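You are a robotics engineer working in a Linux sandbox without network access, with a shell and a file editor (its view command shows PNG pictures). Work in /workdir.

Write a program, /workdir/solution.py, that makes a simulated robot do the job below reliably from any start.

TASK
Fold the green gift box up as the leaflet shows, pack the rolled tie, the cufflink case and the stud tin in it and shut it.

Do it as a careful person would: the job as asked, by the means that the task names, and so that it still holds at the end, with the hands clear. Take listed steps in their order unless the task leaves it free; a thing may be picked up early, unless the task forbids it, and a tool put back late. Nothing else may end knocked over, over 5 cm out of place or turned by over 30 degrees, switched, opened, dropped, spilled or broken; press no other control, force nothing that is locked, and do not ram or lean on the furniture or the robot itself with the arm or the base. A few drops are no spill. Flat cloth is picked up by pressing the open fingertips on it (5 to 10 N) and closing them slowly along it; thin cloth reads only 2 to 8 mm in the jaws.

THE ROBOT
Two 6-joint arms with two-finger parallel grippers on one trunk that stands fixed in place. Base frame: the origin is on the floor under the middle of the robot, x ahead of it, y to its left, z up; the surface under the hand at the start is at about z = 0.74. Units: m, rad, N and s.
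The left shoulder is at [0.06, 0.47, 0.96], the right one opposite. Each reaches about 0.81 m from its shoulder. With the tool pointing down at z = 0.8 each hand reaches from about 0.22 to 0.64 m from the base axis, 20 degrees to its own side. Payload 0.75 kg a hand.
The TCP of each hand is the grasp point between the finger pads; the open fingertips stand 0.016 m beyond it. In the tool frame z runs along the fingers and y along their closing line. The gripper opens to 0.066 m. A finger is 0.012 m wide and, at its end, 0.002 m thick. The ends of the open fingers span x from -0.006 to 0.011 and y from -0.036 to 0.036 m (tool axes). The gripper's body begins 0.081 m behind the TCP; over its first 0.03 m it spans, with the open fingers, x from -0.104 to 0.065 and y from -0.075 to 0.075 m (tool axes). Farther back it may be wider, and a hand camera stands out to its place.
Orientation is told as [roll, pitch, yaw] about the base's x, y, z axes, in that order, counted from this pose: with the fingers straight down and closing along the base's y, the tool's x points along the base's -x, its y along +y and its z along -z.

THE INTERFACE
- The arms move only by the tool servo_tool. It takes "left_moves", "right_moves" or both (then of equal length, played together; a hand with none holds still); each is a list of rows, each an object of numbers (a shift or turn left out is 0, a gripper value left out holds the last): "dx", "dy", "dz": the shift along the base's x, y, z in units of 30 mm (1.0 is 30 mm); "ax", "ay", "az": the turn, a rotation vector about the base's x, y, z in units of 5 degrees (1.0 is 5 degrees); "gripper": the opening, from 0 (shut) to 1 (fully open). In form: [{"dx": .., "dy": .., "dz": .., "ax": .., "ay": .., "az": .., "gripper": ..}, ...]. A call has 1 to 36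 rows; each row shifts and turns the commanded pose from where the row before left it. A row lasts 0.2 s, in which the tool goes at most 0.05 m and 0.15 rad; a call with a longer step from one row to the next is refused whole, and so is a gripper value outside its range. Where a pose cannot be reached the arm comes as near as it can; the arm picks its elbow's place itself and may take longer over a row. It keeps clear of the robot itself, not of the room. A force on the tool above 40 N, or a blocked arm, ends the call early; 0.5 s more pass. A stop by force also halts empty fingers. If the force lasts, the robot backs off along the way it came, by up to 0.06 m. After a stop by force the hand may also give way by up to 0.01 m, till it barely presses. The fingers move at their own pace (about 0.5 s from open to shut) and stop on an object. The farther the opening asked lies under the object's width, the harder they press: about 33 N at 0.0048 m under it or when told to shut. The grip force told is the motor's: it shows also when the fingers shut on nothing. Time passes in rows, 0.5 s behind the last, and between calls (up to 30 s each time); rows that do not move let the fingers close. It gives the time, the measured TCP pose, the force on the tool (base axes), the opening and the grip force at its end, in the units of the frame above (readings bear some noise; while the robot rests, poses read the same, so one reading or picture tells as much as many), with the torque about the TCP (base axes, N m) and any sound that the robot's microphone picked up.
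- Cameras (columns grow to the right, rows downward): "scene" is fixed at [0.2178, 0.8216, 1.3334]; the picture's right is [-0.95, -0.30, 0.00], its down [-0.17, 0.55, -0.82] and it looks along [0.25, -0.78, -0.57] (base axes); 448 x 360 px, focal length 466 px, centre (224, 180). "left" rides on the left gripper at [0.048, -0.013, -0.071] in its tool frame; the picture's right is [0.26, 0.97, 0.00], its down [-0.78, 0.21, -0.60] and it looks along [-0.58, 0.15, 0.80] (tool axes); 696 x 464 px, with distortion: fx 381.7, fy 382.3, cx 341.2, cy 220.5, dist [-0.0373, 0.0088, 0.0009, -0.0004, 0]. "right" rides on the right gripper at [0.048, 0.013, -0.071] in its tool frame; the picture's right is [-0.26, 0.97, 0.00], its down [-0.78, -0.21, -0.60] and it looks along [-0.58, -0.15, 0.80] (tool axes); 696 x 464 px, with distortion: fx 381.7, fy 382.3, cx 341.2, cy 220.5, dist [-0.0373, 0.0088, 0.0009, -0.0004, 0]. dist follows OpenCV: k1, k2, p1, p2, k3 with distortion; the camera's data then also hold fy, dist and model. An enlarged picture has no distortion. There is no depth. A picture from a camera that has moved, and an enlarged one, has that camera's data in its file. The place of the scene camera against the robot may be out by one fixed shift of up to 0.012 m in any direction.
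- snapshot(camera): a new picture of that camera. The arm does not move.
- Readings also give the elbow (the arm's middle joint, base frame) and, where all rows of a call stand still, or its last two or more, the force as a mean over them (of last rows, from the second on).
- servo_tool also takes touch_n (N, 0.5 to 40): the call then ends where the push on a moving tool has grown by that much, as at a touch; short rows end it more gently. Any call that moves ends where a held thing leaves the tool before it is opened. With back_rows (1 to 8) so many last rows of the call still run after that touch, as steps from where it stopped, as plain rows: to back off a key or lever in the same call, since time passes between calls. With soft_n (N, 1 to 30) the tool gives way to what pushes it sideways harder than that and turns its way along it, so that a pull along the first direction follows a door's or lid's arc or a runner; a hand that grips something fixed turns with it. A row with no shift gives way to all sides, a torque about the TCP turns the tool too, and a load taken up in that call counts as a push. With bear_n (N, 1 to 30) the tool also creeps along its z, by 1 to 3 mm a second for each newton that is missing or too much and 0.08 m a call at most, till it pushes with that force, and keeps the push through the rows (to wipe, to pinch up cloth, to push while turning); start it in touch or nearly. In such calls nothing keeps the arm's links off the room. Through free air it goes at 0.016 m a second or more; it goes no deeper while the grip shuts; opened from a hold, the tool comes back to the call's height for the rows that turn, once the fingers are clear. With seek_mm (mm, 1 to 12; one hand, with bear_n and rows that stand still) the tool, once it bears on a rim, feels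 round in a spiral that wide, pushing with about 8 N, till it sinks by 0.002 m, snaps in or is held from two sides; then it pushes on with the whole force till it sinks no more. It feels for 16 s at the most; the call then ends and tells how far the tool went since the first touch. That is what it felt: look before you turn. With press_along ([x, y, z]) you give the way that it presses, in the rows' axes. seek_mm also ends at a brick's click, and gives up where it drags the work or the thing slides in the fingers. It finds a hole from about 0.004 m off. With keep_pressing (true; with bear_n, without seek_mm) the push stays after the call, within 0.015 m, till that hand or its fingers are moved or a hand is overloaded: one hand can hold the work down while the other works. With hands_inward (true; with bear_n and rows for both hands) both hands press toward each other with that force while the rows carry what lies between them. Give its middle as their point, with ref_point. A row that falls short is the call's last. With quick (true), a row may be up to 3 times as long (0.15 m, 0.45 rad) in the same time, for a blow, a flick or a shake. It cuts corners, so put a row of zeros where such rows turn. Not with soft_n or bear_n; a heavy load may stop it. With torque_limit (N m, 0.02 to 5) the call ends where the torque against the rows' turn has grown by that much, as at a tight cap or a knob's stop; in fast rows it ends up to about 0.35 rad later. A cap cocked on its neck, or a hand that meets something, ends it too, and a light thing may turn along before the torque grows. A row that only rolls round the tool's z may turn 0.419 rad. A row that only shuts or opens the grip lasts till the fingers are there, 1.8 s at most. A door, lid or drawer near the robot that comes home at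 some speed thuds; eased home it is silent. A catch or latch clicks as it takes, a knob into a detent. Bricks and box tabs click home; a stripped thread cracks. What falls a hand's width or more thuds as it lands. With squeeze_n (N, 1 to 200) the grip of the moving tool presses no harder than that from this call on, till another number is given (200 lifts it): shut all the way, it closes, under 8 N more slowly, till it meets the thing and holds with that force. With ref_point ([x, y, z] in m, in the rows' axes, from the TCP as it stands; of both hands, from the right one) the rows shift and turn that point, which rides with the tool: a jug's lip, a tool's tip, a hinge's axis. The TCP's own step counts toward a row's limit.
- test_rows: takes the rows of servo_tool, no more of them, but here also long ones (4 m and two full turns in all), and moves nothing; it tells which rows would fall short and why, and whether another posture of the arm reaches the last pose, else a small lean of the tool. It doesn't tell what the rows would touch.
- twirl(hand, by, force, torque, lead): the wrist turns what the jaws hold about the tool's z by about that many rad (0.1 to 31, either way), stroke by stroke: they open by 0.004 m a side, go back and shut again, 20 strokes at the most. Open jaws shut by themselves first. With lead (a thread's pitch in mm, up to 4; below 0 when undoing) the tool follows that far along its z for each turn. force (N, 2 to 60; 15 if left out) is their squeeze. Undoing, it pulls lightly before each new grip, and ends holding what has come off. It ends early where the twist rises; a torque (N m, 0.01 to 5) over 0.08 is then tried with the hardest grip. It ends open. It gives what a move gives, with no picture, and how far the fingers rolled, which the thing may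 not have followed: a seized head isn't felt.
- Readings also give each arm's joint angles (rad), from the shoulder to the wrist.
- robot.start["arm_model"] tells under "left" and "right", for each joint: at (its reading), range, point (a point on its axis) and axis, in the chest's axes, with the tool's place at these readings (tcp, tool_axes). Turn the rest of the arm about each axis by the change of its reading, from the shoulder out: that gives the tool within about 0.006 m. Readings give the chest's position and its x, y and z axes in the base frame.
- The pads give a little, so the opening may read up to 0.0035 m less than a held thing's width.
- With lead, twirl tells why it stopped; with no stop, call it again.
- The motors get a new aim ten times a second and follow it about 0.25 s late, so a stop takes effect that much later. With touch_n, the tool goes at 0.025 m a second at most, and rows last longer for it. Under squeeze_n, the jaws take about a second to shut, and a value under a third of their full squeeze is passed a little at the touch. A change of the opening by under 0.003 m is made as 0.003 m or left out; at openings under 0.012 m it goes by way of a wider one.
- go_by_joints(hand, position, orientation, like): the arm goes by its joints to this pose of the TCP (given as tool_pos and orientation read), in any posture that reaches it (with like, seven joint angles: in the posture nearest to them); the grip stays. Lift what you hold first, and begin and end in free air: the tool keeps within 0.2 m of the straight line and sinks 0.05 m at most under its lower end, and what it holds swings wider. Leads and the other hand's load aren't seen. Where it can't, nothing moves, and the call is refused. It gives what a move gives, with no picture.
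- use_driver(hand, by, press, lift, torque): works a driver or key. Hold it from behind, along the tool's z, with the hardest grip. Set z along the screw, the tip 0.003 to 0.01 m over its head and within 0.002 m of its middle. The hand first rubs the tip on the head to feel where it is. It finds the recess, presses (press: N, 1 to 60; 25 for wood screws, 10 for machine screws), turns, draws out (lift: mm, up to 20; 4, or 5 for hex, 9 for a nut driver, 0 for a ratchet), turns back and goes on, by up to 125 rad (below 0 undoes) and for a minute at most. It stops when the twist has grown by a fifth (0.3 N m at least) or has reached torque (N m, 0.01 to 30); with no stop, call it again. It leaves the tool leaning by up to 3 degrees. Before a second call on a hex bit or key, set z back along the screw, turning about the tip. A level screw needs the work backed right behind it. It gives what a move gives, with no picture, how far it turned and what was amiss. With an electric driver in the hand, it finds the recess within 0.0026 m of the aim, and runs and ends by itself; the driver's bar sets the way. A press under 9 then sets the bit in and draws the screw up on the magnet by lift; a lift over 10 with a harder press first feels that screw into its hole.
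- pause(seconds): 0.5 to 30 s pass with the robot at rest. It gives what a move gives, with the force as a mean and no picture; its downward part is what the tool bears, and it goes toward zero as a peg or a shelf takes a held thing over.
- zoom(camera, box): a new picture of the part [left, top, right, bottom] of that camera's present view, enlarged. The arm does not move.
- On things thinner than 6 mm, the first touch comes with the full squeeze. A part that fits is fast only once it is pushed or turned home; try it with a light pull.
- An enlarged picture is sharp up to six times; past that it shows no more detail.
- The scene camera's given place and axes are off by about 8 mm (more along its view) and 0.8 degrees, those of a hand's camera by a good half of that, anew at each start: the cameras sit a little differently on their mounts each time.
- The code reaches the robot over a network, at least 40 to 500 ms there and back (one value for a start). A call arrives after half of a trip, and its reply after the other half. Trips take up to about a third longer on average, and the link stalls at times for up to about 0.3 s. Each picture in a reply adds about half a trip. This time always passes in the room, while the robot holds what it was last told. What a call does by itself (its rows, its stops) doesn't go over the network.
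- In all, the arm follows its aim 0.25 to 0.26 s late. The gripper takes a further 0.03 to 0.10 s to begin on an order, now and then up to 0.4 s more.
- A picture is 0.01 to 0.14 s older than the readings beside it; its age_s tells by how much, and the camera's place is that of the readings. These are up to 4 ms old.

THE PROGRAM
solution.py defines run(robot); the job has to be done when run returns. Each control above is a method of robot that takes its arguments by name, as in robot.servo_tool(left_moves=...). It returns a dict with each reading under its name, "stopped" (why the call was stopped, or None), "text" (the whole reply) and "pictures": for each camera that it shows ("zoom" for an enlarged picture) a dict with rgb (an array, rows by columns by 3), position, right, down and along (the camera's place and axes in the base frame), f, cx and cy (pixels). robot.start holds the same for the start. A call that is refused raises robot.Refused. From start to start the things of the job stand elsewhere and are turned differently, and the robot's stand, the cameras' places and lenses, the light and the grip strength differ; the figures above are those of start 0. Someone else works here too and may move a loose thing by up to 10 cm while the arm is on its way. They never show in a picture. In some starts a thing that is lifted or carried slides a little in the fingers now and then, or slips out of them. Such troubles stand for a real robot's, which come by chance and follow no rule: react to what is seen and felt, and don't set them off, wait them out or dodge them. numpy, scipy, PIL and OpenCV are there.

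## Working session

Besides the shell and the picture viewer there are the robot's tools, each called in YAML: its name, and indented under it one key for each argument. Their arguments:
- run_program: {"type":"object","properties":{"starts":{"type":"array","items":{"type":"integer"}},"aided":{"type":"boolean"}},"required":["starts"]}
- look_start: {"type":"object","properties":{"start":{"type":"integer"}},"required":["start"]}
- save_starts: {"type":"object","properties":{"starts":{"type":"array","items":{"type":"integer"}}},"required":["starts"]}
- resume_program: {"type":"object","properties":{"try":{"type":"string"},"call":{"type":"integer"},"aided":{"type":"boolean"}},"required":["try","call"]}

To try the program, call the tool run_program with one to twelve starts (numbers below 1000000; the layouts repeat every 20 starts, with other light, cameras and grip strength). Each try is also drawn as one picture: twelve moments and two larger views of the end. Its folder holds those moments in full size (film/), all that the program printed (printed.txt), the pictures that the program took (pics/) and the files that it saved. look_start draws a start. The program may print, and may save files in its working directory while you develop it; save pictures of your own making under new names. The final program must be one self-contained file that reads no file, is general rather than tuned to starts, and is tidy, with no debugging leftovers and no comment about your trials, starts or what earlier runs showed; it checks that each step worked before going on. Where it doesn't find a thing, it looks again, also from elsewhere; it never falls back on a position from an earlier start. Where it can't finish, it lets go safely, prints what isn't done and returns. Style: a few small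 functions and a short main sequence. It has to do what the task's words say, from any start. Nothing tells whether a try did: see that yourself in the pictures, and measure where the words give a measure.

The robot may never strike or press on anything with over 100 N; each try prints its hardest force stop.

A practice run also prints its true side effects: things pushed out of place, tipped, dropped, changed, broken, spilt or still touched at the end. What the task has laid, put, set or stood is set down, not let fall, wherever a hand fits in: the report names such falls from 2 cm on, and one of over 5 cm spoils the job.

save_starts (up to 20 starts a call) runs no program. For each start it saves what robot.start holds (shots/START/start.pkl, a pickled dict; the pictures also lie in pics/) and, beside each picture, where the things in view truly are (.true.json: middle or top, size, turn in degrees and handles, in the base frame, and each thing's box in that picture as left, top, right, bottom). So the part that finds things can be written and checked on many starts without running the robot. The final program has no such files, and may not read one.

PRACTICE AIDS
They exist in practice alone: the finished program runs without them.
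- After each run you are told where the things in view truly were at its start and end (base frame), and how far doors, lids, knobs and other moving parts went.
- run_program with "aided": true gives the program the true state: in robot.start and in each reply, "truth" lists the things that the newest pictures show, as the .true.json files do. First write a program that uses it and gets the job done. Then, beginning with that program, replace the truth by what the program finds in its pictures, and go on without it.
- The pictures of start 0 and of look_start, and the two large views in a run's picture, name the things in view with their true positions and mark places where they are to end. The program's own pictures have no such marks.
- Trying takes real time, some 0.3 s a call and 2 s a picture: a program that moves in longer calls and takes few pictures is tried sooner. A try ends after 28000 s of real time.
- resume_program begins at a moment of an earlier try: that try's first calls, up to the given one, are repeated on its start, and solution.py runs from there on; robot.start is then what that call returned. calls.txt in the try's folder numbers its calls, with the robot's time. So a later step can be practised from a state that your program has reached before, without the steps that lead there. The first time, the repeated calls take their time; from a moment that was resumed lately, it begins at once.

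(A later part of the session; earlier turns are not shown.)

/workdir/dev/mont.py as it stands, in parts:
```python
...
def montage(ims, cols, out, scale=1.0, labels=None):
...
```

View /tmp/a.png

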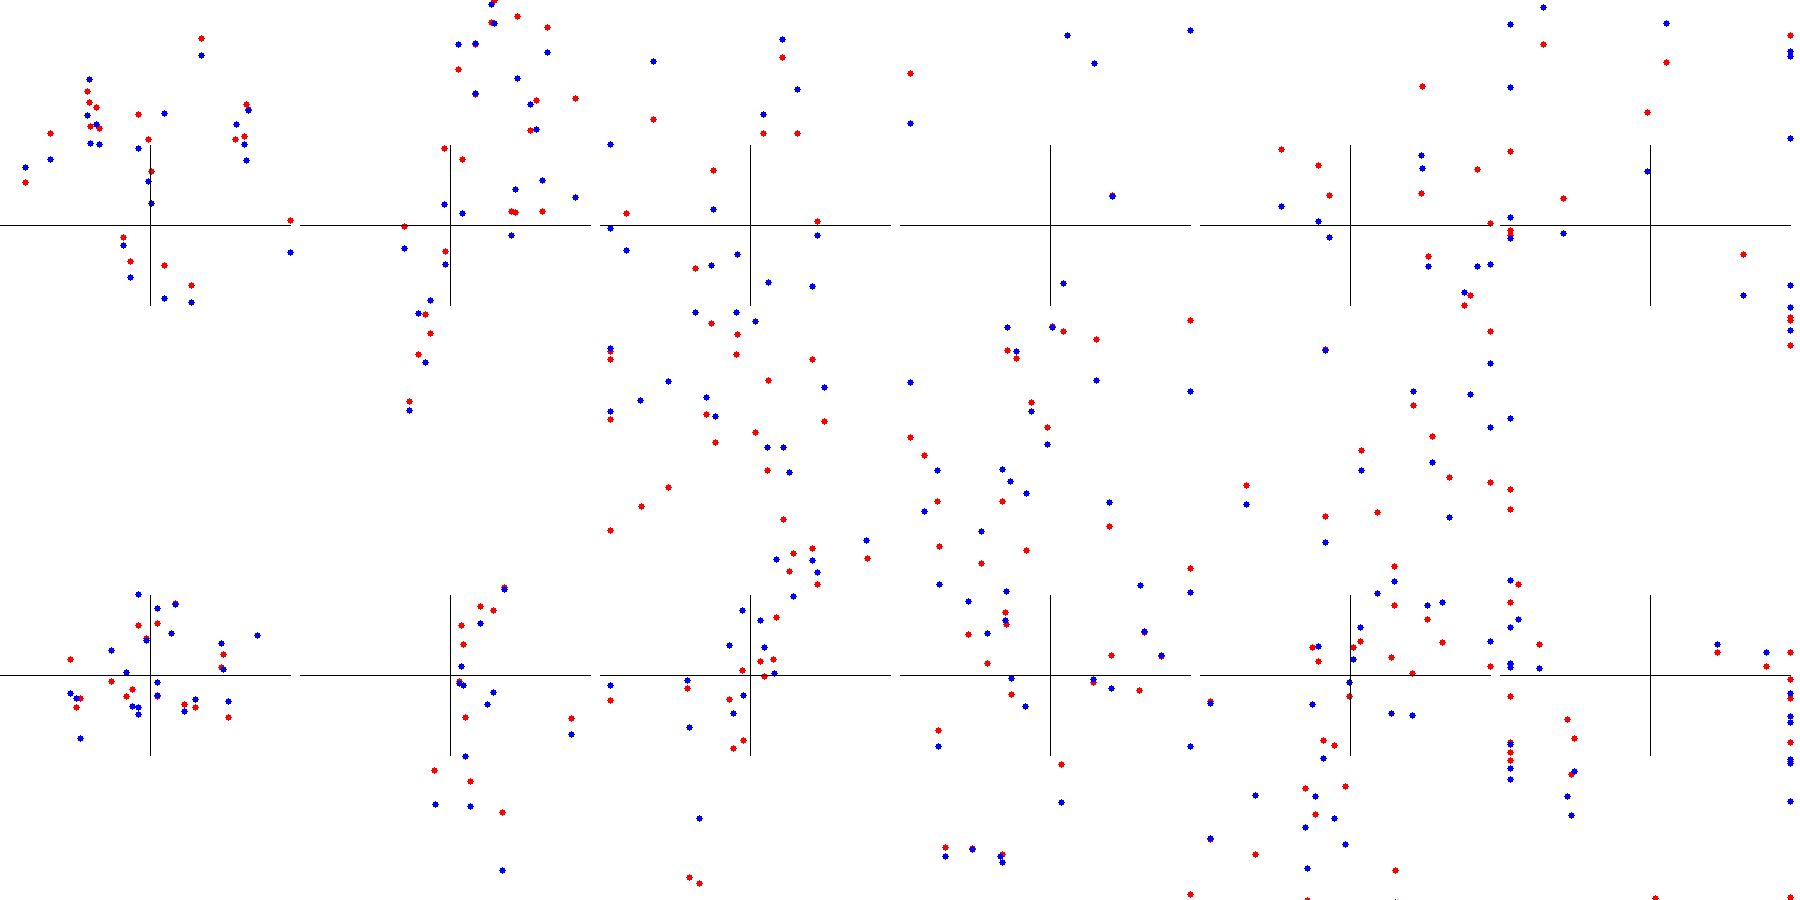

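```bash
cd /workdir; ls dev runs; wc -l dev/*.py
```

```text
dev:
bundle.py
card.py
e1.py
e2.py
e3.py
e4.py
e5.py
geo1.py
kerr.py
kin.py
lib0.py
mont.py
pnp.py
pnp011.pkl
poses005.pkl
rect.py
rect2.py
top.py
trail.py
true_poses.npy

runs:
002_start0
003_start0
004_start0
005_start0
006_start0
007_start18
008_start18
009_start18
010_start18
011_start18
011_start38
   34 dev/bundle.py
  159 dev/card.py
   18 dev/e1.py
   23 dev/e2.py
   28 dev/e3.py
   18 dev/e4.py
   27 dev/e5.py
   26 dev/geo1.py
   33 dev/kerr.py
   20 dev/kin.py
   49 dev/lib0.py
   16 dev/mont.py
   40 dev/pnp.py
   22 dev/rect.py
   43 dev/rect2.py
   22 dev/top.py
   28 dev/trail.py
  606 total
```

```bash
cd /workdir; cat dev/lib0.py; cat dev/card.py
```

```text
import numpy as np, pickle, cv2
from scipy.spatial.transform import Rotation as Rot
R0 = np.diag([-1.0, 1.0, -1.0])
def rpy(o): return Rot.from_euler('xyz', o).as_matrix() @ R0
def deg(r, p, y): return rpy(np.radians([r, p, y]))
LOG = []; OUT = []; QUIET = True
class Arms:
    def __init__(s, robot):
        s.robot = robot; s.r = robot.start
        s.cmd = {h: s.pose(h) for h in ('left', 'right')}
    def pose(s, h): return np.array(s.r[h + '_tool_pos']), rpy(s.r[h + '_orientation'])
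    def rows(s, h, p, R, n, grip=None):
        p0, Ra = s.cmd[h]
        d = (np.asarray(p) - p0) / n / 0.03; w = np.degrees(Rot.from_matrix(R @ Ra.T).as_rotvec()) / n / 5
        row = dict(dx=d[0], dy=d[1], dz=d[2], ax=w[0], ay=w[1], az=w[2])
        if grip is not None: row['gripper'] = grip
        s.cmd[h] = (np.array(p, float), R)
        return [{k: float(v) for k, v in row.items()}] * n
    def go(s, h, p, R=None, grip=None, step=0.03, tag='', **kw):
        R = s.cmd[h][1] if R is None else R
        n = int(max(1, np.ceil(np.linalg.norm(np.asarray(p) - s.cmd[h][0]) / step), np.ceil(Rot.from_matrix(R @ s.cmd[h][1].T).magnitude() / 0.12)))
        s.r = s.robot.servo_tool(**{h + '_moves': s.rows(h, p, R, n, grip)}, **kw)
        s.show(h, tag)
    def show(s, h, tag=''):
        p, R = s.pose(h)
        (OUT.append if QUIET else print)(' '.join(map(str, (tag, h, 't', s.r['time'], 'cmd', np.round(s.cmd[h][0], 4), 'err mm', np.round((p - s.cmd[h][0]) * 1000, 1), 'deg', np.round(np.degrees(Rot.from_matrix(R @ s.cmd[h][1].T).as_rotvec()), 1), 'F', s.r[h + '_wrist_force'], 'w', s.r[h+'_gripper_width'], s.r['stopped'] or ''))))
    def snap(s, cam, box=None):
        r = s.robot.snapshot(camera=cam) if box is None else s.robot.zoom(camera=cam, box=box)
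        pic = r['pictures'][cam if box is None else 'zoom']
        LOG.append(dict(cam=cam, pic=pic, cmd=dict(s.cmd), r={k: v for k, v in s.r.items() if k != 'pictures'}, truth=r.get('truth')))
        return r
def dump(): pickle.dump(LOG, open('log.pkl', 'wb')); open('out.txt', 'w').write('\n'.join(OUT))
def truth(r):
    return {t['name'].replace('green gift box', '').strip() or 'box': t for t in r.get('truth') or []}
SHORT = {'left side':'LS','right side':'RS','left front ear':'LFe','right front ear':'RFe','left back ear':'LBe','right back ear':'RBe','front wall':'FW','wall top':'WT','inner wall':'IW','back wall':'BW','lid':'Lid','left lid wing':'LW','right lid wing':'RW','lid flap':'Fl'}
def tr(r):
    T = truth(r); s = ''
    if 'box' in T: s = f"box {T['box']['centre']} {T['box']['yaw']} tilt {T['box']['tilt']} "
    return s + ' '.join(f"{v}={T[k]['now']}" for k, v in SHORT.items() if k in T and abs(T[k]['now']) > 0.5)
def frame(r):
    b = truth(r)['box']; a = np.radians(b['yaw'])
    return np.array([b['centre'][0], b['centre'][1], 0.74]), Rot.from_euler('z', a).as_matrix()
def proj(pic, X):
    d = np.asarray(X) - pic['position']
    return np.array([pic['cx'] + pic['f'] * d @ pic['right'] / (d @ pic['along']), pic['cy'] + pic['f'] * d @ pic['down'] / (d @ pic['along'])])
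def look(A, X, w=45):
    c = proj(A.robot.start['pictures']['scene'] if not hasattr(A, 'sc') else A.sc, X)
    x0 = int(np.clip(c[0] - w * 1.245, 0, 448 - 2.49 * w)); y0 = int(np.clip(c[1] - w, 0, 360 - 2 * w))
    return A.snap('scene', [x0, y0, int(x0 + 2.49 * w), y0 + 2 * w])
import cv2
import numpy as np
from scipy.spatial.transform import Rotation as Rot

THICK = 3.0


def mirrored(half):
    return half + [(-u, v) for u, v in half[::-1]]


def blank_panels():
    """name: (parent, a point of the crease, the way from the crease to the free edge, convex outline)"""
    panels = {
        'floor': (None, (0, 0), (0, 1), mirrored([(91.5, -81.5), (91.5, 81.5)])),
        'front': ('floor', (0, -81.5), (0, -1), mirrored([(91.5, -129.7), (91.5, -81.5)])),
        'top': ('front', (0, -129.7), (0, -1), mirrored([(88.5, -136.5), (88.5, -129.7)])),
        'inner': ('top', (0, -136.5), (0, -1), mirrored([(85.6, -183.2), (88.5, -136.5)])),
        'back': ('floor', (0, 81.5), (0, 1), mirrored([(91.5, 81.5), (91.5, 129.5)])),
        'lid': ('back', (0, 129.5), (0, 1), mirrored([(87.5, 129.5), (87.5, 282.8)])),
        'flap': ('lid', (0, 282.8), (0, 1), mirrored([(82, 282.8), (70.3, 322.2)]))}
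    for s, n in ((-1, '-'), (1, '+')):
        for name, parent, point, way, outline in (
                ('side', 'floor', (91.5, 0), (1, 0), [(91.5, -80), (139.5, -80), (139.5, 78.3), (91.5, 78.3)]),
                ('fear', 'side' + n, (0, -78.3), (0, -1), [(94.7, -78.3), (94.7, -138.8), (127.4, -138.8), (137.5, -119), (137.5, -78.3)]),
                ('bear', 'side' + n, (0, 78.3), (0, 1), [(94.7, 78.3), (94.7, 133), (127.5, 133), (137.5, 113), (137.5, 78.3)]),
                ('wing', 'lid', (86.9, 0), (1, 0), [(86.9, 135), (98.6, 139.1), (110, 150), (119.3, 164.4), (126.8, 179.5), (126.8, 260.6), (86.9, 276)]),
                ('tab', 'inner', (0, -183.2), (0, -1), [(32, -183.2), (34, -186.1), (65, -186.1), (67, -183.2)])):
            panels[name + n] = (parent, (s * point[0], point[1]), (s * way[0], way[1]), [(s * u, v) for u, v in outline])
    return panels


PANELS = blank_panels()
NAMES = list(PANELS)


def turn(vector):
    return Rot.from_rotvec(vector).as_matrix()


def panel_frames(angles):
    """Where each panel is in the box frame (mm), as (R, t) applied to its flat place."""
    frames = {None: (np.eye(3), np.zeros(3))}
    for (name, (parent, point, way, _)), angle in zip(PANELS.items(), angles):
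        R = turn(np.cross([*way, 0], [0, 0, 1]) * np.radians(angle))
        hinge = np.array([*point, THICK / 2])
        Rp, tp = frames[parent]
        frames[name] = (Rp @ R, Rp @ (hinge - R @ hinge) + tp)
    return frames


def slab(outline):
    pts = np.array(outline, float)
    n = (np.roll(pts, -1, 0) - pts) @ np.array([[0, -1], [1, 0]])
    n *= (np.sign(((pts - pts.mean(0)) * n).sum(1)) / np.linalg.norm(n, axis=1))[:, None]
    return np.vstack([np.c_[n, 0 * n[:, 0]], [0, 0, 1], [0, 0, -1]]), np.r_[(n * pts).sum(1), THICK, 0]


SLABS = [slab(p[3]) for p in PANELS.values()]


def cast(frames, origin, rays):
    """Depth along each ray to the card, the panel and the face that it meets there."""
    depth, which, face = np.full(len(rays), np.inf), np.full(len(rays), -1), np.zeros(len(rays), int)
    for i, (normals, offsets) in enumerate(SLABS):
        R, t = frames[NAMES[i]]
        rate = rays @ R @ normals.T + 1e-12
        at = (offsets + 0.15 - normals @ (R.T @ (origin - t))) / rate
        entering = np.where(rate < 0, at, -np.inf)
        near, far = entering.max(1), np.where(rate > 0, at, np.inf).min(1)
        hit = (near < far) & (near > 0) & (near < depth)
        depth[hit], which[hit], face[hit] = near[hit], i, (entering.argmax(1) - len(offsets))[hit]
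    return depth, which, face


def rim_samples(spacing=4.0):
    out = []
    for i, (_, _, _, outline) in enumerate(PANELS.values()):
        pts = np.array(outline, float)
        for a, b in zip(pts, np.roll(pts, -1, 0)):
            length = np.linalg.norm(b - a)
            n = int(length / spacing)
            out += [[i, *(a + (b - a) * (k + 0.5) / n), z, *(b - a) / length, 0] for k in range(n) for z in (0, THICK)]
    out = np.array(out)
    return out[:, 0].astype(int), out[:, 1:4], out[:, 4:]


RIM_PANEL, RIM_POINT, RIM_ALONG = rim_samples()


def placed(frames, panel, points):
    R, t = (np.array([frames[n][k] for n in NAMES]) for k in (0, 1))
    return np.einsum('nij,nj->ni', R[panel], points) + t[panel]


class Photo:
    """An undistorted, white-balanced picture."""

    def __init__(self, pic):
        self.K = np.array([[pic['f'], 0, pic['cx'] - OFF], [0, pic.get('fy', pic['f']), pic['cy'] - OFF], [0, 0, 1]])
        rgb = np.asarray(pic['rgb'])
        if 'dist' in pic:
            rgb = cv2.undistort(rgb, self.K, np.array(pic['dist'], float))
        self.raw = rgb
        rgb = cv2.GaussianBlur(rgb.astype(np.float32), (0, 0), 0.8)
        low = rgb.min(2)
        pale = (low > 0.75 * np.percentile(low, 98)) & (low > 0.7 * rgb.max(2))
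        white = np.median(rgb[pale], 0) if pale.sum() > 500 else np.full(3, 200.0)
        self.rgb = rgb / white.astype(np.float32)
        r, g, b = np.moveaxis(self.rgb, 2, 0)
        self.green = (g - r) / (g + r + 0.1)
        axes = np.array([pic['right'], pic['down'], pic['along']]).T
        self.given = (Rot.from_matrix(axes).as_matrix(), 1000 * np.array(pic['position']))

    def pixels(self, camera, points):
        c = (points - camera[1]) @ camera[0]
        return (c / np.maximum(c[:, 2:], 1.0) @ self.K.T)[:, :2]

    def rays(self, camera, pixels):
        return np.c_[pixels, np.ones(len(pixels))] @ np.linalg.inv(self.K).T @ camera[0].T

    def sample(self, image, px):
        return cv2.remap(image, px[..., 0].astype(np.float32), px[..., 1].astype(np.float32), cv2.INTER_LINEAR)


OFF = 0.5


def match_outline(photo, camera, frames, reach):
    """Rim samples on the model's outline, each with the picture's edge next to it and that edge's normal."""
    points = placed(frames, RIM_PANEL, RIM_POINT)
    px = photo.pixels(camera, points)
    depth = (points - camera[1]) @ camera[0][:, 2]
    size = np.array(photo.green.shape[::-1])
    ids = np.flatnonzero((depth > 30) & (px > 4).all(1) & (px < size - 5).all(1))
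    px = px[ids]
    along = photo.pixels(camera, placed(frames, RIM_PANEL[ids], RIM_POINT[ids] + RIM_ALONG[ids])) - px
    normal = along[:, ::-1] * [1, -1] / (np.linalg.norm(along, axis=1)[:, None] + 1e-9)
    scale = photo.K[0, 0] / depth[ids]
    on = {d: cast(frames, camera[1], photo.rays(camera, px + normal * d * scale[:, None]))[1] >= 0 for d in (-4, -0.35, 0.35, 4)}
    outward = (on[-0.35] & ~on[0.35] & ~on[4]).astype(int) - (on[0.35] & ~on[-0.35] & ~on[-4])
    keep = outward != 0
    ids, px, normal, scale = ids[keep], px[keep], (normal * outward[:, None])[keep], scale[keep]
    if not len(ids):
        return ids, px, normal, 0
    steps = np.arange(-reach - 20, reach + 6, dtype=float)
    line = px[:, None] + normal[:, None] * steps[:, None]
    red, green = np.log(photo.sample(photo.rgb[..., 0], line) + 0.1), photo.sample(photo.green, line)
    k = np.arange(20, 20 + 2 * reach + 1)
    slope = red[:, 2:] - red[:, :-2]
    peak = (slope[:, k - 1] >= slope[:, k - 2]) & (slope[:, k - 1] > slope[:, k])
    behind = k[None] - np.clip(THICK * scale + 3, 3, 20).astype(int)[:, None]
    card = np.maximum(np.take_along_axis(green, behind, 1), green[:, k - 3]) > 0.1
    good = peak & card & (green[:, k + 3] < 0.06) & (red[:, k + 2] - red[:, k - 2] > 0.25) & (red[:, k + 3] > np.log(0.5))
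    best = k[np.where(good, np.abs(steps[k]), np.inf).argmin(1)]
    a, b, c = (slope[np.arange(len(ids)), best + d] for d in (-2, -1, 0))
    shift = steps[best] + np.clip(0.5 * (a - c) / (a - 2 * b + c - 1e-9), -0.5, 0.5)
    found = good.any(1)
    return ids[found], (px + normal * shift[:, None])[found], normal[found], len(ids)
```

```bash
cd /workdir; cat dev/kin.py dev/pnp.py dev/kerr.py dev/e4.py dev/mont.py dev/top.py; ls runs/004_start0 runs/004_start0/pics runs/002_start0/pics runs/003_start0/pics; ls shots/0 shots/0/pics
```

```text
import numpy as np
from scipy.spatial.transform import Rotation as Rot
def turn(v): return Rot.from_rotvec(v).as_matrix()
LIVE=[0,1,3,4,5,6]
class Chain:
    def __init__(s,m,chest=(0,0,0.96)):
        s.at=np.array(m['at'])[LIVE]; s.pt=(np.array(m['point'])[LIVE]+chest)*1000; ax=np.array(m['axis'])[LIVE]; s.ax=ax/np.linalg.norm(ax,axis=1)[:,None]
        s.tcp=(np.array(m['tcp'])+chest)*1000; s.R=Rot.from_matrix(np.array(m['tool_axes']).T).as_matrix(); s.range=np.array(m['range'])[LIVE]
    def fk(s,q):
        R=np.eye(3);t=np.zeros(3);P=[];A=[]
        for p,a,d in zip(s.pt,s.ax,q-s.at):
            P.append(R@p+t);A.append(R@a);Q=turn(a*d);t=t+R@(p-Q@p);R=R@Q
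        return R@s.R,R@s.tcp+t,np.array(P),np.array(A)
    def ik(s,q,R,p,n=30):
        q=q.copy()
        for i in range(n):
            Rq,pq,P,A=s.fk(q); e=np.r_[(p-pq)/200,Rot.from_matrix(R@Rq.T).as_rotvec()]
            if np.abs(e).max()<1e-5: break
            J=np.c_[np.cross(A,pq-P)/200,A].T; d=np.linalg.solve(J.T@J+1e-4*np.eye(6),J.T@e); q=np.clip(q+d/max(1,np.abs(d).max()/.3),*s.range.T)
        return q,np.abs(e).max()
import sys, pickle; sys.path.insert(0,'dev')
from card import *
import card
from mont import montage
def inbox(cam,pose):
    Rb=turn([0,0,pose[2]]); return Rb.T@cam[0], Rb.T@(cam[1]-np.array([pose[0]*1000,pose[1]*1000,740]))
def fit(ph,cam0,angles=None,reaches=(50,40,25,15,8,4,3,3)):
    fr=panel_frames(np.zeros(len(NAMES)) if angles is None else angles)
    x=np.zeros(6); C=lambda x:(turn(x[:3])@cam0[0],cam0[1]+x[3:]); sd=np.array([.05]*3+[10]*3)
    for reach in reaches:
        ids,px,n,tot=match_outline(ph,C(x),fr,reach)
        if len(ids)<10: return None
        X=placed(fr,RIM_PANEL[ids],RIM_POINT[ids])
        f=lambda x:((ph.pixels(C(x),X)-px)*n).sum(1)
        for it in range(4):
            r=f(x); J=np.stack([(f(x+np.eye(6)[k]*sd*1e-3)-r)/1e-3 for k in range(6)],1)
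            s=max(reach/5,0.5); w=1/(1+(r/s)**2)/s**2/4
            H=J.T@(J*w[:,None])+np.eye(6); x=x-np.linalg.solve(H,J.T@(w*r)+x/sd)*sd
    return C(x),ids,px,n,f(x),np.sqrt(np.diag(np.linalg.inv(H)))*sd
def overlay(ph,cam,fr,px=None):
    im=ph.raw.copy(); pts=placed(fr,RIM_PANEL,RIM_POINT); q=ph.pixels(cam,pts)
    d=cast(fr,cam[1],pts-cam[1])[0]
    for p in q[d>0.985]:
        if abs(p).max()<2000: cv2.circle(im,(int(round(p[0])),int(round(p[1]))),0,(255,0,255),-1)
    if px is not None:
        for p in px: cv2.circle(im,(int(round(p[0])),int(round(p[1]))),1,(255,255,0),-1)
    return im
if __name__=='__main__':
    P=np.load('dev/true_poses.npy')[18]; out={}
    for run in ('011_start18','011_start38'):
        L=pickle.load(open(f'runs/{run}/log.pkl','rb')); ims=[]; out[run]=[]
        for i,l in enumerate(L):
            ph=Photo(l['pic']); c0=inbox(ph.given,P); res=fit(ph,c0); out[run].append(res)
            if res is None: print(i,'fail'); continue
            cam,ids,px,n,r,sd=res
            if i%6==0: print(i,l['cam'],len(ids),'rms %.2f mean %.2f'%(r.std(),r.mean()),np.round(np.degrees(Rot.from_matrix(cam[0]@c0[0].T).as_rotvec()),1),np.round(cam[1]-c0[1],1),np.round(sd[3:],1))
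            if i%6==0 or i>53: ims.append(overlay(ph,cam,panel_frames(np.zeros(len(NAMES))),px))
        print(run,'rms',np.round([o[4].std() for o in out[run] if o],2))
        montage(ims[:12],4,f'/tmp/{"a" if run[-2]=="1" else "b"}.png',0.7)
    pickle.dump(out,open('dev/pnp011.pkl','wb'))
import sys, pickle; sys.path.insert(0,'dev')
from card import *; from kin import *; from lib0 import rpy
np.set_printoptions(precision=2,suppress=True,linewidth=170)
out=pickle.load(open('dev/pnp011.pkl','rb')); P=np.load('dev/true_poses.npy')[18]; Rb=turn([0,0,P[2]]); tb=np.array([P[0]*1000,P[1]*1000,740])
for run,res in out.items():
    L=pickle.load(open(f'runs/{run}/log.pkl','rb'))
    for h in ('left','right'):
        ch=Chain(L[0]['model'][h]); D=[]; fke=[]
        for l,o in zip(L,res):
            if l['cam']!=h or o is None: continue
            q=np.array(l['r'][h+'_joint angles'])[LIVE]; R,p,Pt,A=ch.fk(q); fke.append(p-1000*np.array(l['r'][h+'_tool_pos']))
            g=Photo(l['pic']).given; cam=(Rb@o[0][0],Rb@o[0][1]+tb)
            w=Rot.from_matrix(cam[0]@g[0].T).as_rotvec(); e=np.r_[cam[1]-g[1]+np.cross(w,p-g[1]),w*200]   # error at the TCP
            J=np.c_[np.cross(A,p-Pt),A*200].T
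            Jh=np.block([[R,-np.cross(np.eye(3),p-g[1]).T@R*-1/200*1],[0*R,R]])
            Jh[:3,3:]=np.stack([np.cross(R[:,k],p-g[1]) for k in range(3)],1)/200
            # gravity torques: hand, forearm, upper arm
            com=[(0.9,p-R[:,2]*120-R[:,0]*10,6),(0.4,Pt[4],4),(0.9,(Pt[2]+Pt[3])/2*0.6+Pt[3]*.4,3),(0.8,(Pt[1]+2*Pt[2])/3,2)]
            tau=np.array([sum(m*9.81*np.cross(c-Pt[j],[0,0,-1])@A[j]/1000 for m,c,n in com if j<n) for j in range(6)])
            qc=ch.ik(q,l['cmd'][h][1],l['cmd'][h][0]*1000)[0]
            D.append((e,J,Jh,tau,qc-q,q))
        E=np.concatenate([d[0] for d in D])
        print(run,h,'fk err',np.abs(fke).max(0),'raw rms',E.reshape(-1,6).std(0), 'mean',E.reshape(-1,6).mean(0))
        def tryfit(name,f,show=True):
            X=np.vstack([f(d) for d in D]); x=np.linalg.solve(X.T@X+np.eye(X.shape[1])*0.02,X.T@E); r=(E-X@x).reshape(-1,6)
            print('  ',name,'resid mm',r.std(0)[:3],'deg',np.degrees(r.std(0)[3:]/200)); 
            if show: print('      ',x.reshape(-1,6).tolist() and np.round(x.reshape(-1,6),2).tolist())
            return r
        k=np.pi/180
        tryfit('off+he',lambda d:np.c_[d[1]*k,d[2]],False)
        tryfit('+sag',lambda d:np.c_[d[1]*k,d[2],d[1]*k*d[3]],False)
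        tryfit('+sag+sgn+dir',lambda d:np.c_[d[1]*k,d[2],d[1]*k*d[3],d[1]*k*np.tanh(d[3]/.03),d[1]*k*np.tanh(d[4]/.003)])
        tryfit('+sag+base',lambda d:np.c_[d[1]*k,d[2],d[1]*k*d[3],np.eye(6)],False)
def run(robot):
    A = Arms(robot)
    o, B = frame(robot.start); u, v, up = B.T
    A.cmd['right'] = (np.array([0.3513,-0.1488,0.8111]), A.cmd['right'][1])
    def rel(dv, dz, **kw):
        A.go('right', A.cmd['right'][0] + v * dv + up * dz, step=0.004, **kw)
        print('    ', tr(A.r))
    for k in range(5): rel(0.002 + 0.001 * k, 0.008)
    A.snap('right')
    rel(-0.05, -0.01)
    A.snap('right')
    rel(0, -0.025)
    A.snap('right')
    for k in range(7): rel(0.012, 0.003)
    A.snap('right')
    rel(-0.06, 0)
    A.snap('right')
    dump()
import sys, pickle, numpy as np
from PIL import Image, ImageDraw
def montage(ims, cols, out, scale=1.0, labels=None):
    ims=[Image.fromarray(np.ascontiguousarray(i)) if isinstance(i,np.ndarray) else i for i in ims]
    ims=[i.resize((int(i.width*scale),int(i.height*scale)),Image.LANCZOS) for i in ims] if scale!=1 else ims
    w=max(i.width for i in ims); h=max(i.height for i in ims)
    W=Image.new('RGB',(w*cols,h*((len(ims)+cols-1)//cols)))
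    for k,i in enumerate(ims):
        W.paste(i,((k%cols)*w,(k//cols)*h))
        ImageDraw.Draw(W).text(((k%cols)*w+3,(k//cols)*h+3),str(labels[k] if labels else k),fill=(255,255,0),stroke_width=1,stroke_fill=(0,0,0))
    W.save(out)
if __name__=='__main__':
    L=pickle.load(open(sys.argv[1]+'/log.pkl','rb'))
    cols=int(sys.argv[2]); sc=float(sys.argv[3])
    idx=[int(a) for a in sys.argv[4:]] or list(range(len(L)))
    montage([L[i]['pic']['rgb'] for i in idx],cols,'/tmp/a.png',sc,[f"{i} {L[i].get('tag','')}" for i in idx])
import sys, pickle, numpy as np, cv2, json
sys.path.insert(0,'dev')
from mont import montage
def topview(p,z,res=0.002):
    X,Y=np.meshgrid(np.arange(0.85,-0.05,-res),np.arange(0.6,-0.6,-res),indexing='ij')
    d=np.stack([X,Y,0*X+z],-1)-p['position']; w=d@p['along']
    return cv2.remap(p['rgb'],(p['cx']+p['f']*(d@p['right'])/w).astype('f4'),(p['cy']+p['f']*(d@p['down'])/w).astype('f4'),cv2.INTER_LINEAR)
def grid(im,res):
    im=im.copy()
    for x in np.arange(0,0.81,0.1):
        for y in np.arange(-0.5,0.51,0.1): cv2.circle(im,(int((0.6-y)/res),int((0.85-x)/res)),2 if abs(y)<.01 else 1,(255,0,0),-1)
        cv2.putText(im,'%.1f'%x,(0,int((0.85-x)/res)),0,.35,(255,0,0))
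    return im
if __name__=='__main__':
    S=[pickle.load(open(f'shots/{s}/start.pkl','rb')) for s in range(20)]
    montage([grid(topview(s['pictures']['scene'],0.74,0.003),0.003) for s in S],4,'/tmp/a.png')
    montage([grid(topview(S[i]['pictures']['scene'],0.833,0.0025),0.0025) for i in (3,5,6,8,11,18)],3,'/tmp/b.png')
    for s in (3,8,10,11):
        for c in ['scene','left','right']:
            for t in json.load(open(f'shots/{s}/pics/000_{c}.true.json'))['things']:
                if t['name']=='box leaflet': print(s,t)
    for s in S: print(s['left_tool_pos'],s['right_tool_pos'],s['chest position'],np.round(s['pictures']['scene']['position'],2),s['pictures']['scene']['f'],s['pictures']['left']['f'],s['pictures']['left']['rgb'].shape)
runs/002_start0/pics:
000_left.json
000_left.png
000_right.json
000_right.png
000_scene.json
000_scene.png
001_zoom.json
001_zoom.png
002_zoom.json
002_zoom.png
003_zoom.json
003_zoom.png
004_zoom.json
004_zoom.png
005_zoom.json
005_zoom.png
007_left.json
007_left.png
008_zoom.json
008_zoom.png

runs/003_start0/pics:
000_left.json
000_left.png
000_right.json
000_right.png
000_scene.json
000_scene.png
002_left.json
002_left.png
003_zoom.json
003_zoom.png
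005_left.json
005_left.png
006_zoom.json
006_zoom.png
007_zoom.json
007_zoom.png
008_zoom.json
008_zoom.png
009_zoom.json
009_zoom.png
011_zoom.json
011_zoom.png
012_zoom.json
012_zoom.png
013_zoom.json
013_zoom.png
014_zoom.json
014_zoom.png
015_zoom.json
015_zoom.png

runs/004_start0:
calls.txt
film
film.png
panel0.png
panel1.png
panel2.png
panel3.png
panel4.png
panel5.png
panel6.png
panel7.png
panel8.png
panel9.png
pics
printed.txt
solution.py

runs/004_start0/pics:
000_left.json
000_left.png
000_right.json
000_right.png
000_scene.json
000_scene.png
002_zoom.json
002_zoom.png
003_zoom.json
003_zoom.png
004_zoom.json
004_zoom.png
005_zoom.json
005_zoom.png
006_zoom.json
006_zoom.png
007_zoom.json
007_zoom.png
009_left.json
009_left.png
010_zoom.json
010_zoom.png
011_zoom.json
011_zoom.png
013_zoom.json
013_zoom.png
014_zoom.json
014_zoom.png
shots/0:
pics
start.pkl

shots/0/pics:
000_left.json
000_left.png
000_left.true.json
000_right.json
000_right.png
000_right.true.json
000_scene.json
000_scene.png
000_scene.true.json
```

View /workdir/start0/pics/000_scene.png

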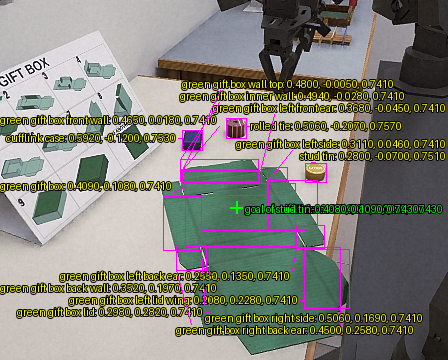

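```bash
cd /workdir; python3 - <<'E'
import sys; sys.path.insert(0,'dev')
from mont import montage
from PIL import Image
import glob
fs=sorted(glob.glob('runs/003_start0/pics/0*_zoom.png'))
print(fs)
montage([Image.open(f).convert('RGB') for f in fs[1:]],4,'/tmp/a.png',0.6,[f[-12:-9] for f in fs[1:]])
E
cat shots/0/pics/000_scene.true.json | python3 -c "
import json,sys
d=json.load(sys.stdin)
for k,v in d.items():
    if k!='things': print(k,v)
for t in d['things']: print(t)
"
```

```text
['runs/003_start0/pics/003_zoom.png', 'runs/003_start0/pics/006_zoom.png', 'runs/003_start0/pics/007_zoom.png', 'runs/003_start0/pics/008_zoom.png', 'runs/003_start0/pics/009_zoom.png', 'runs/003_start0/pics/011_zoom.png', 'runs/003_start0/pics/012_zoom.png', 'runs/003_start0/pics/013_zoom.png', 'runs/003_start0/pics/014_zoom.png', 'runs/003_start0/pics/015_zoom.png']
time_s 0.0
{'name': 'green gift box', 'centre': [0.409, 0.108, 0.741], 'size': [0.183, 0.163, 0.003], 'yaw': 32.0, 'tilt': 0, 'foot_top_z': [0.74, 0.743], 'box': [185, 183, 295, 246]}
{'name': 'rolled tie', 'centre': [0.506, -0.207, 0.757], 'size': [0.05, 0.05, 0.034], 'yaw': 26.0, 'tilt': 0, 'foot_top_z': [0.74, 0.774], 'box': [226, 118, 246, 138]}
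{'name': 'green gift box inside', 'top': [0.408, 0.109, 0.743], 'size': [0.156, 0.126], 'yaw': 32.0}
{'name': 'cufflink case', 'centre': [0.592, -0.12, 0.753], 'size': [0.062, 0.044, 0.026], 'yaw': 106.0, 'tilt': 0, 'foot_top_z': [0.74, 0.766], 'box': [182, 130, 202, 150]}
{'name': 'stud tin', 'centre': [0.28, -0.07, 0.751], 'size': [0.046, 0.046, 0.022], 'yaw': -163.0, 'tilt': 0, 'foot_top_z': [0.74, 0.762], 'box': [305, 163, 326, 182]}
{'name': 'green gift box left side', 'centre': [0.311, 0.046, 0.741], 'moves': 'turns', 'axis': [-0.53, 0.85, 0.0], 'pivot': [0.331, 0.059, 0.741], 'now': 0.0, 'shut_open': [90.0, 0.0], 'box': [268, 180, 317, 229]}
{'name': 'green gift box left front ear', 'centre': [0.368, -0.045, 0.741], 'handles': [[0.389, -0.059, 0.741]], 'moves': 'turns', 'axis': [-0.85, -0.53, 0.0], 'pivot': [0.352, -0.021, 0.741], 'now': -0.0, 'shut_open': [90.0, 0.0], 'box': [261, 167, 287, 183]}
{'name': 'green gift box left back ear', 'centre': [0.255, 0.135, 0.741], 'handles': [[0.252, 0.157, 0.741]], 'moves': 'turns', 'axis': [0.85, 0.53, 0.0], 'pivot': [0.269, 0.112, 0.741], 'now': 0.0, 'shut_open': [90.0, 0.0], 'box': [296, 225, 324, 248]}
{'name': 'green gift box back wall', 'centre': [0.352, 0.197, 0.741], 'moves': 'turns', 'axis': [0.85, 0.53, 0.0], 'pivot': [0.365, 0.177, 0.741], 'now': -0.0, 'shut_open': [90.0, 0.0], 'box': [201, 230, 305, 265]}
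{'name': 'green gift box front wall', 'centre': [0.465, 0.018, 0.741], 'moves': 'turns', 'axis': [-0.85, -0.53, 0.0], 'pivot': [0.452, 0.039, 0.741], 'now': -0.0, 'shut_open': [90.0, 0.0], 'box': [181, 171, 267, 195]}
{'name': 'green gift box left lid wing', 'centre': [0.208, 0.228, 0.741], 'handles': [[0.19, 0.23, 0.741]], 'moves': 'turns', 'axis': [-0.53, 0.85, 0.0], 'pivot': [0.225, 0.236, 0.741], 'now': 0.0, 'shut_open': [90.0, 0.0], 'box': [304, 249, 349, 308]}
{'name': 'green gift box lid', 'centre': [0.298, 0.282, 0.741], 'moves': 'turns', 'axis': [0.85, 0.53, 0.0], 'pivot': [0.339, 0.217, 0.741], 'now': -0.0, 'shut_open': [90.0, 0.0], 'box': [209, 247, 340, 335]}
{'name': 'green gift box inner wall', 'centre': [0.494, -0.028, 0.741], 'handles': [[0.502, -0.041, 0.741]], 'moves': 'turns', 'axis': [-0.85, -0.53, 0.0], 'pivot': [0.481, -0.008, 0.741], 'now': -0.0, 'shut_open': [90.0, 0.0], 'box': [180, 159, 258, 181]}
{'name': 'green gift box right side', 'centre': [0.506, 0.169, 0.741], 'moves': 'turns', 'axis': [0.53, -0.85, 0.0], 'pivot': [0.486, 0.156, 0.741], 'now': 0.0, 'shut_open': [90.0, 0.0], 'box': [163, 196, 201, 250]}
{'name': 'green gift box wall top', 'centre': [0.48, -0.005, 0.741], 'moves': 'turns', 'axis': [-0.85, -0.53, 0.0], 'pivot': [0.478, -0.002, 0.741], 'now': -0.0, 'shut_open': [90.0, 0.0], 'box': [182, 170, 259, 182]}
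{'name': 'green gift box right back ear', 'centre': [0.45, 0.258, 0.741], 'handles': [[0.435, 0.273, 0.741]], 'moves': 'turns', 'axis': [0.85, 0.53, 0.0], 'pivot': [0.465, 0.236, 0.741], 'now': 0.0, 'shut_open': [90.0, 0.0], 'box': [176, 245, 206, 270]}
```

View /tmp/a.png

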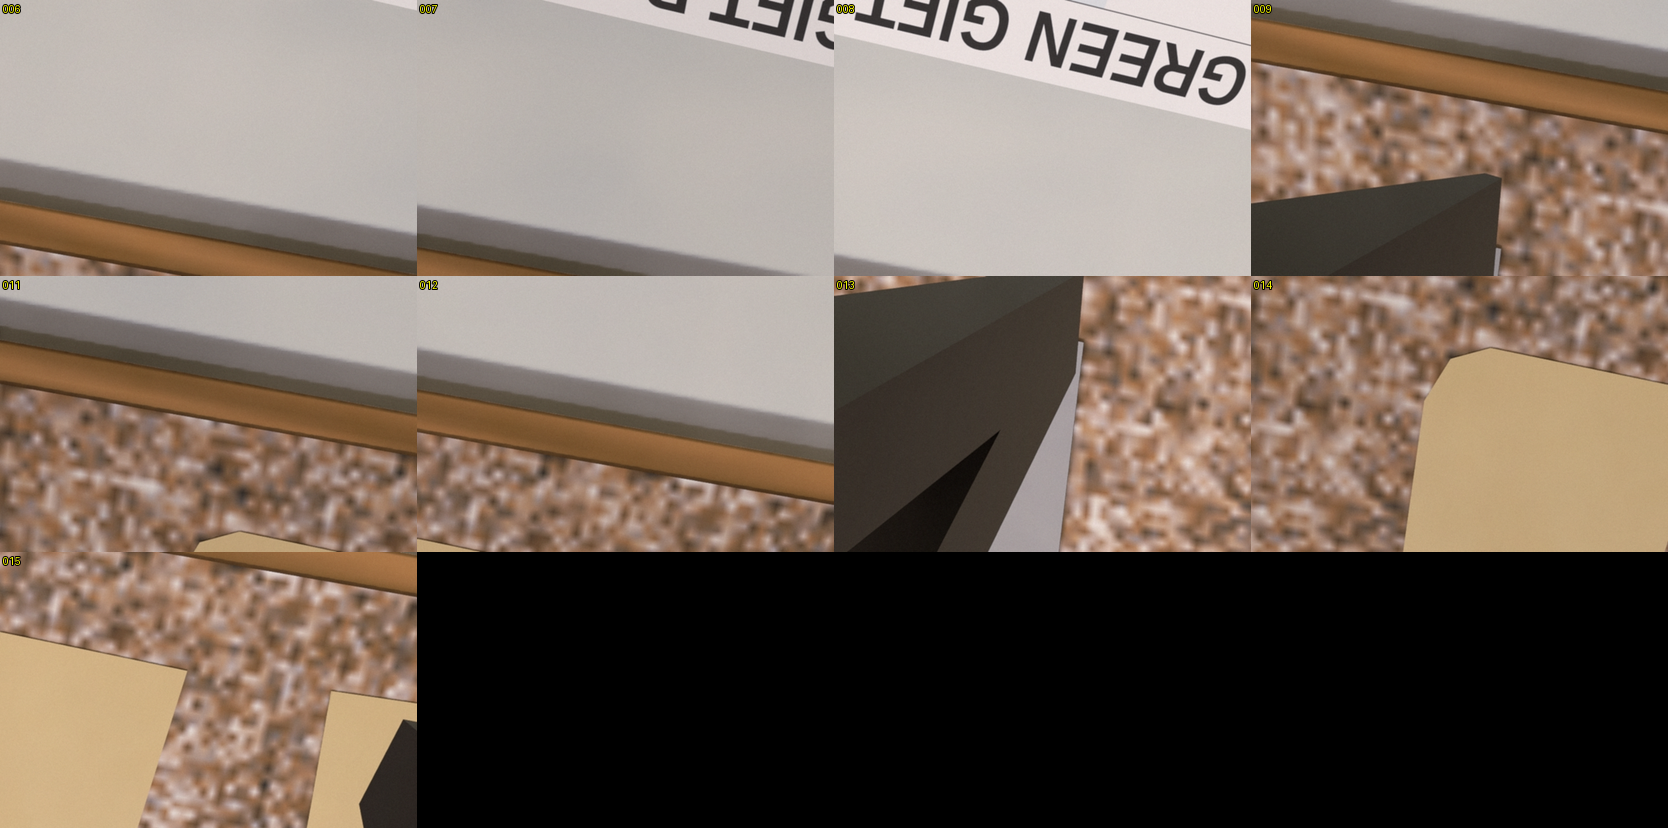

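```bash
cd /workdir; python3 - <<'E'
import sys; sys.path.insert(0,'dev')
from mont import montage
from PIL import Image
import glob
fs=sorted(glob.glob('runs/004_start0/pics/0*_zoom.png'))[:6]
print(fs)
montage([Image.open(f).convert('RGB').rotate(180) for f in fs],3,'/tmp/a.png',0.75,[f[-12:-9] for f in fs])
E
```

```text
['runs/004_start0/pics/002_zoom.png', 'runs/004_start0/pics/003_zoom.png', 'runs/004_start0/pics/004_zoom.png', 'runs/004_start0/pics/005_zoom.png', 'runs/004_start0/pics/006_zoom.png', 'runs/004_start0/pics/007_zoom.png']
```

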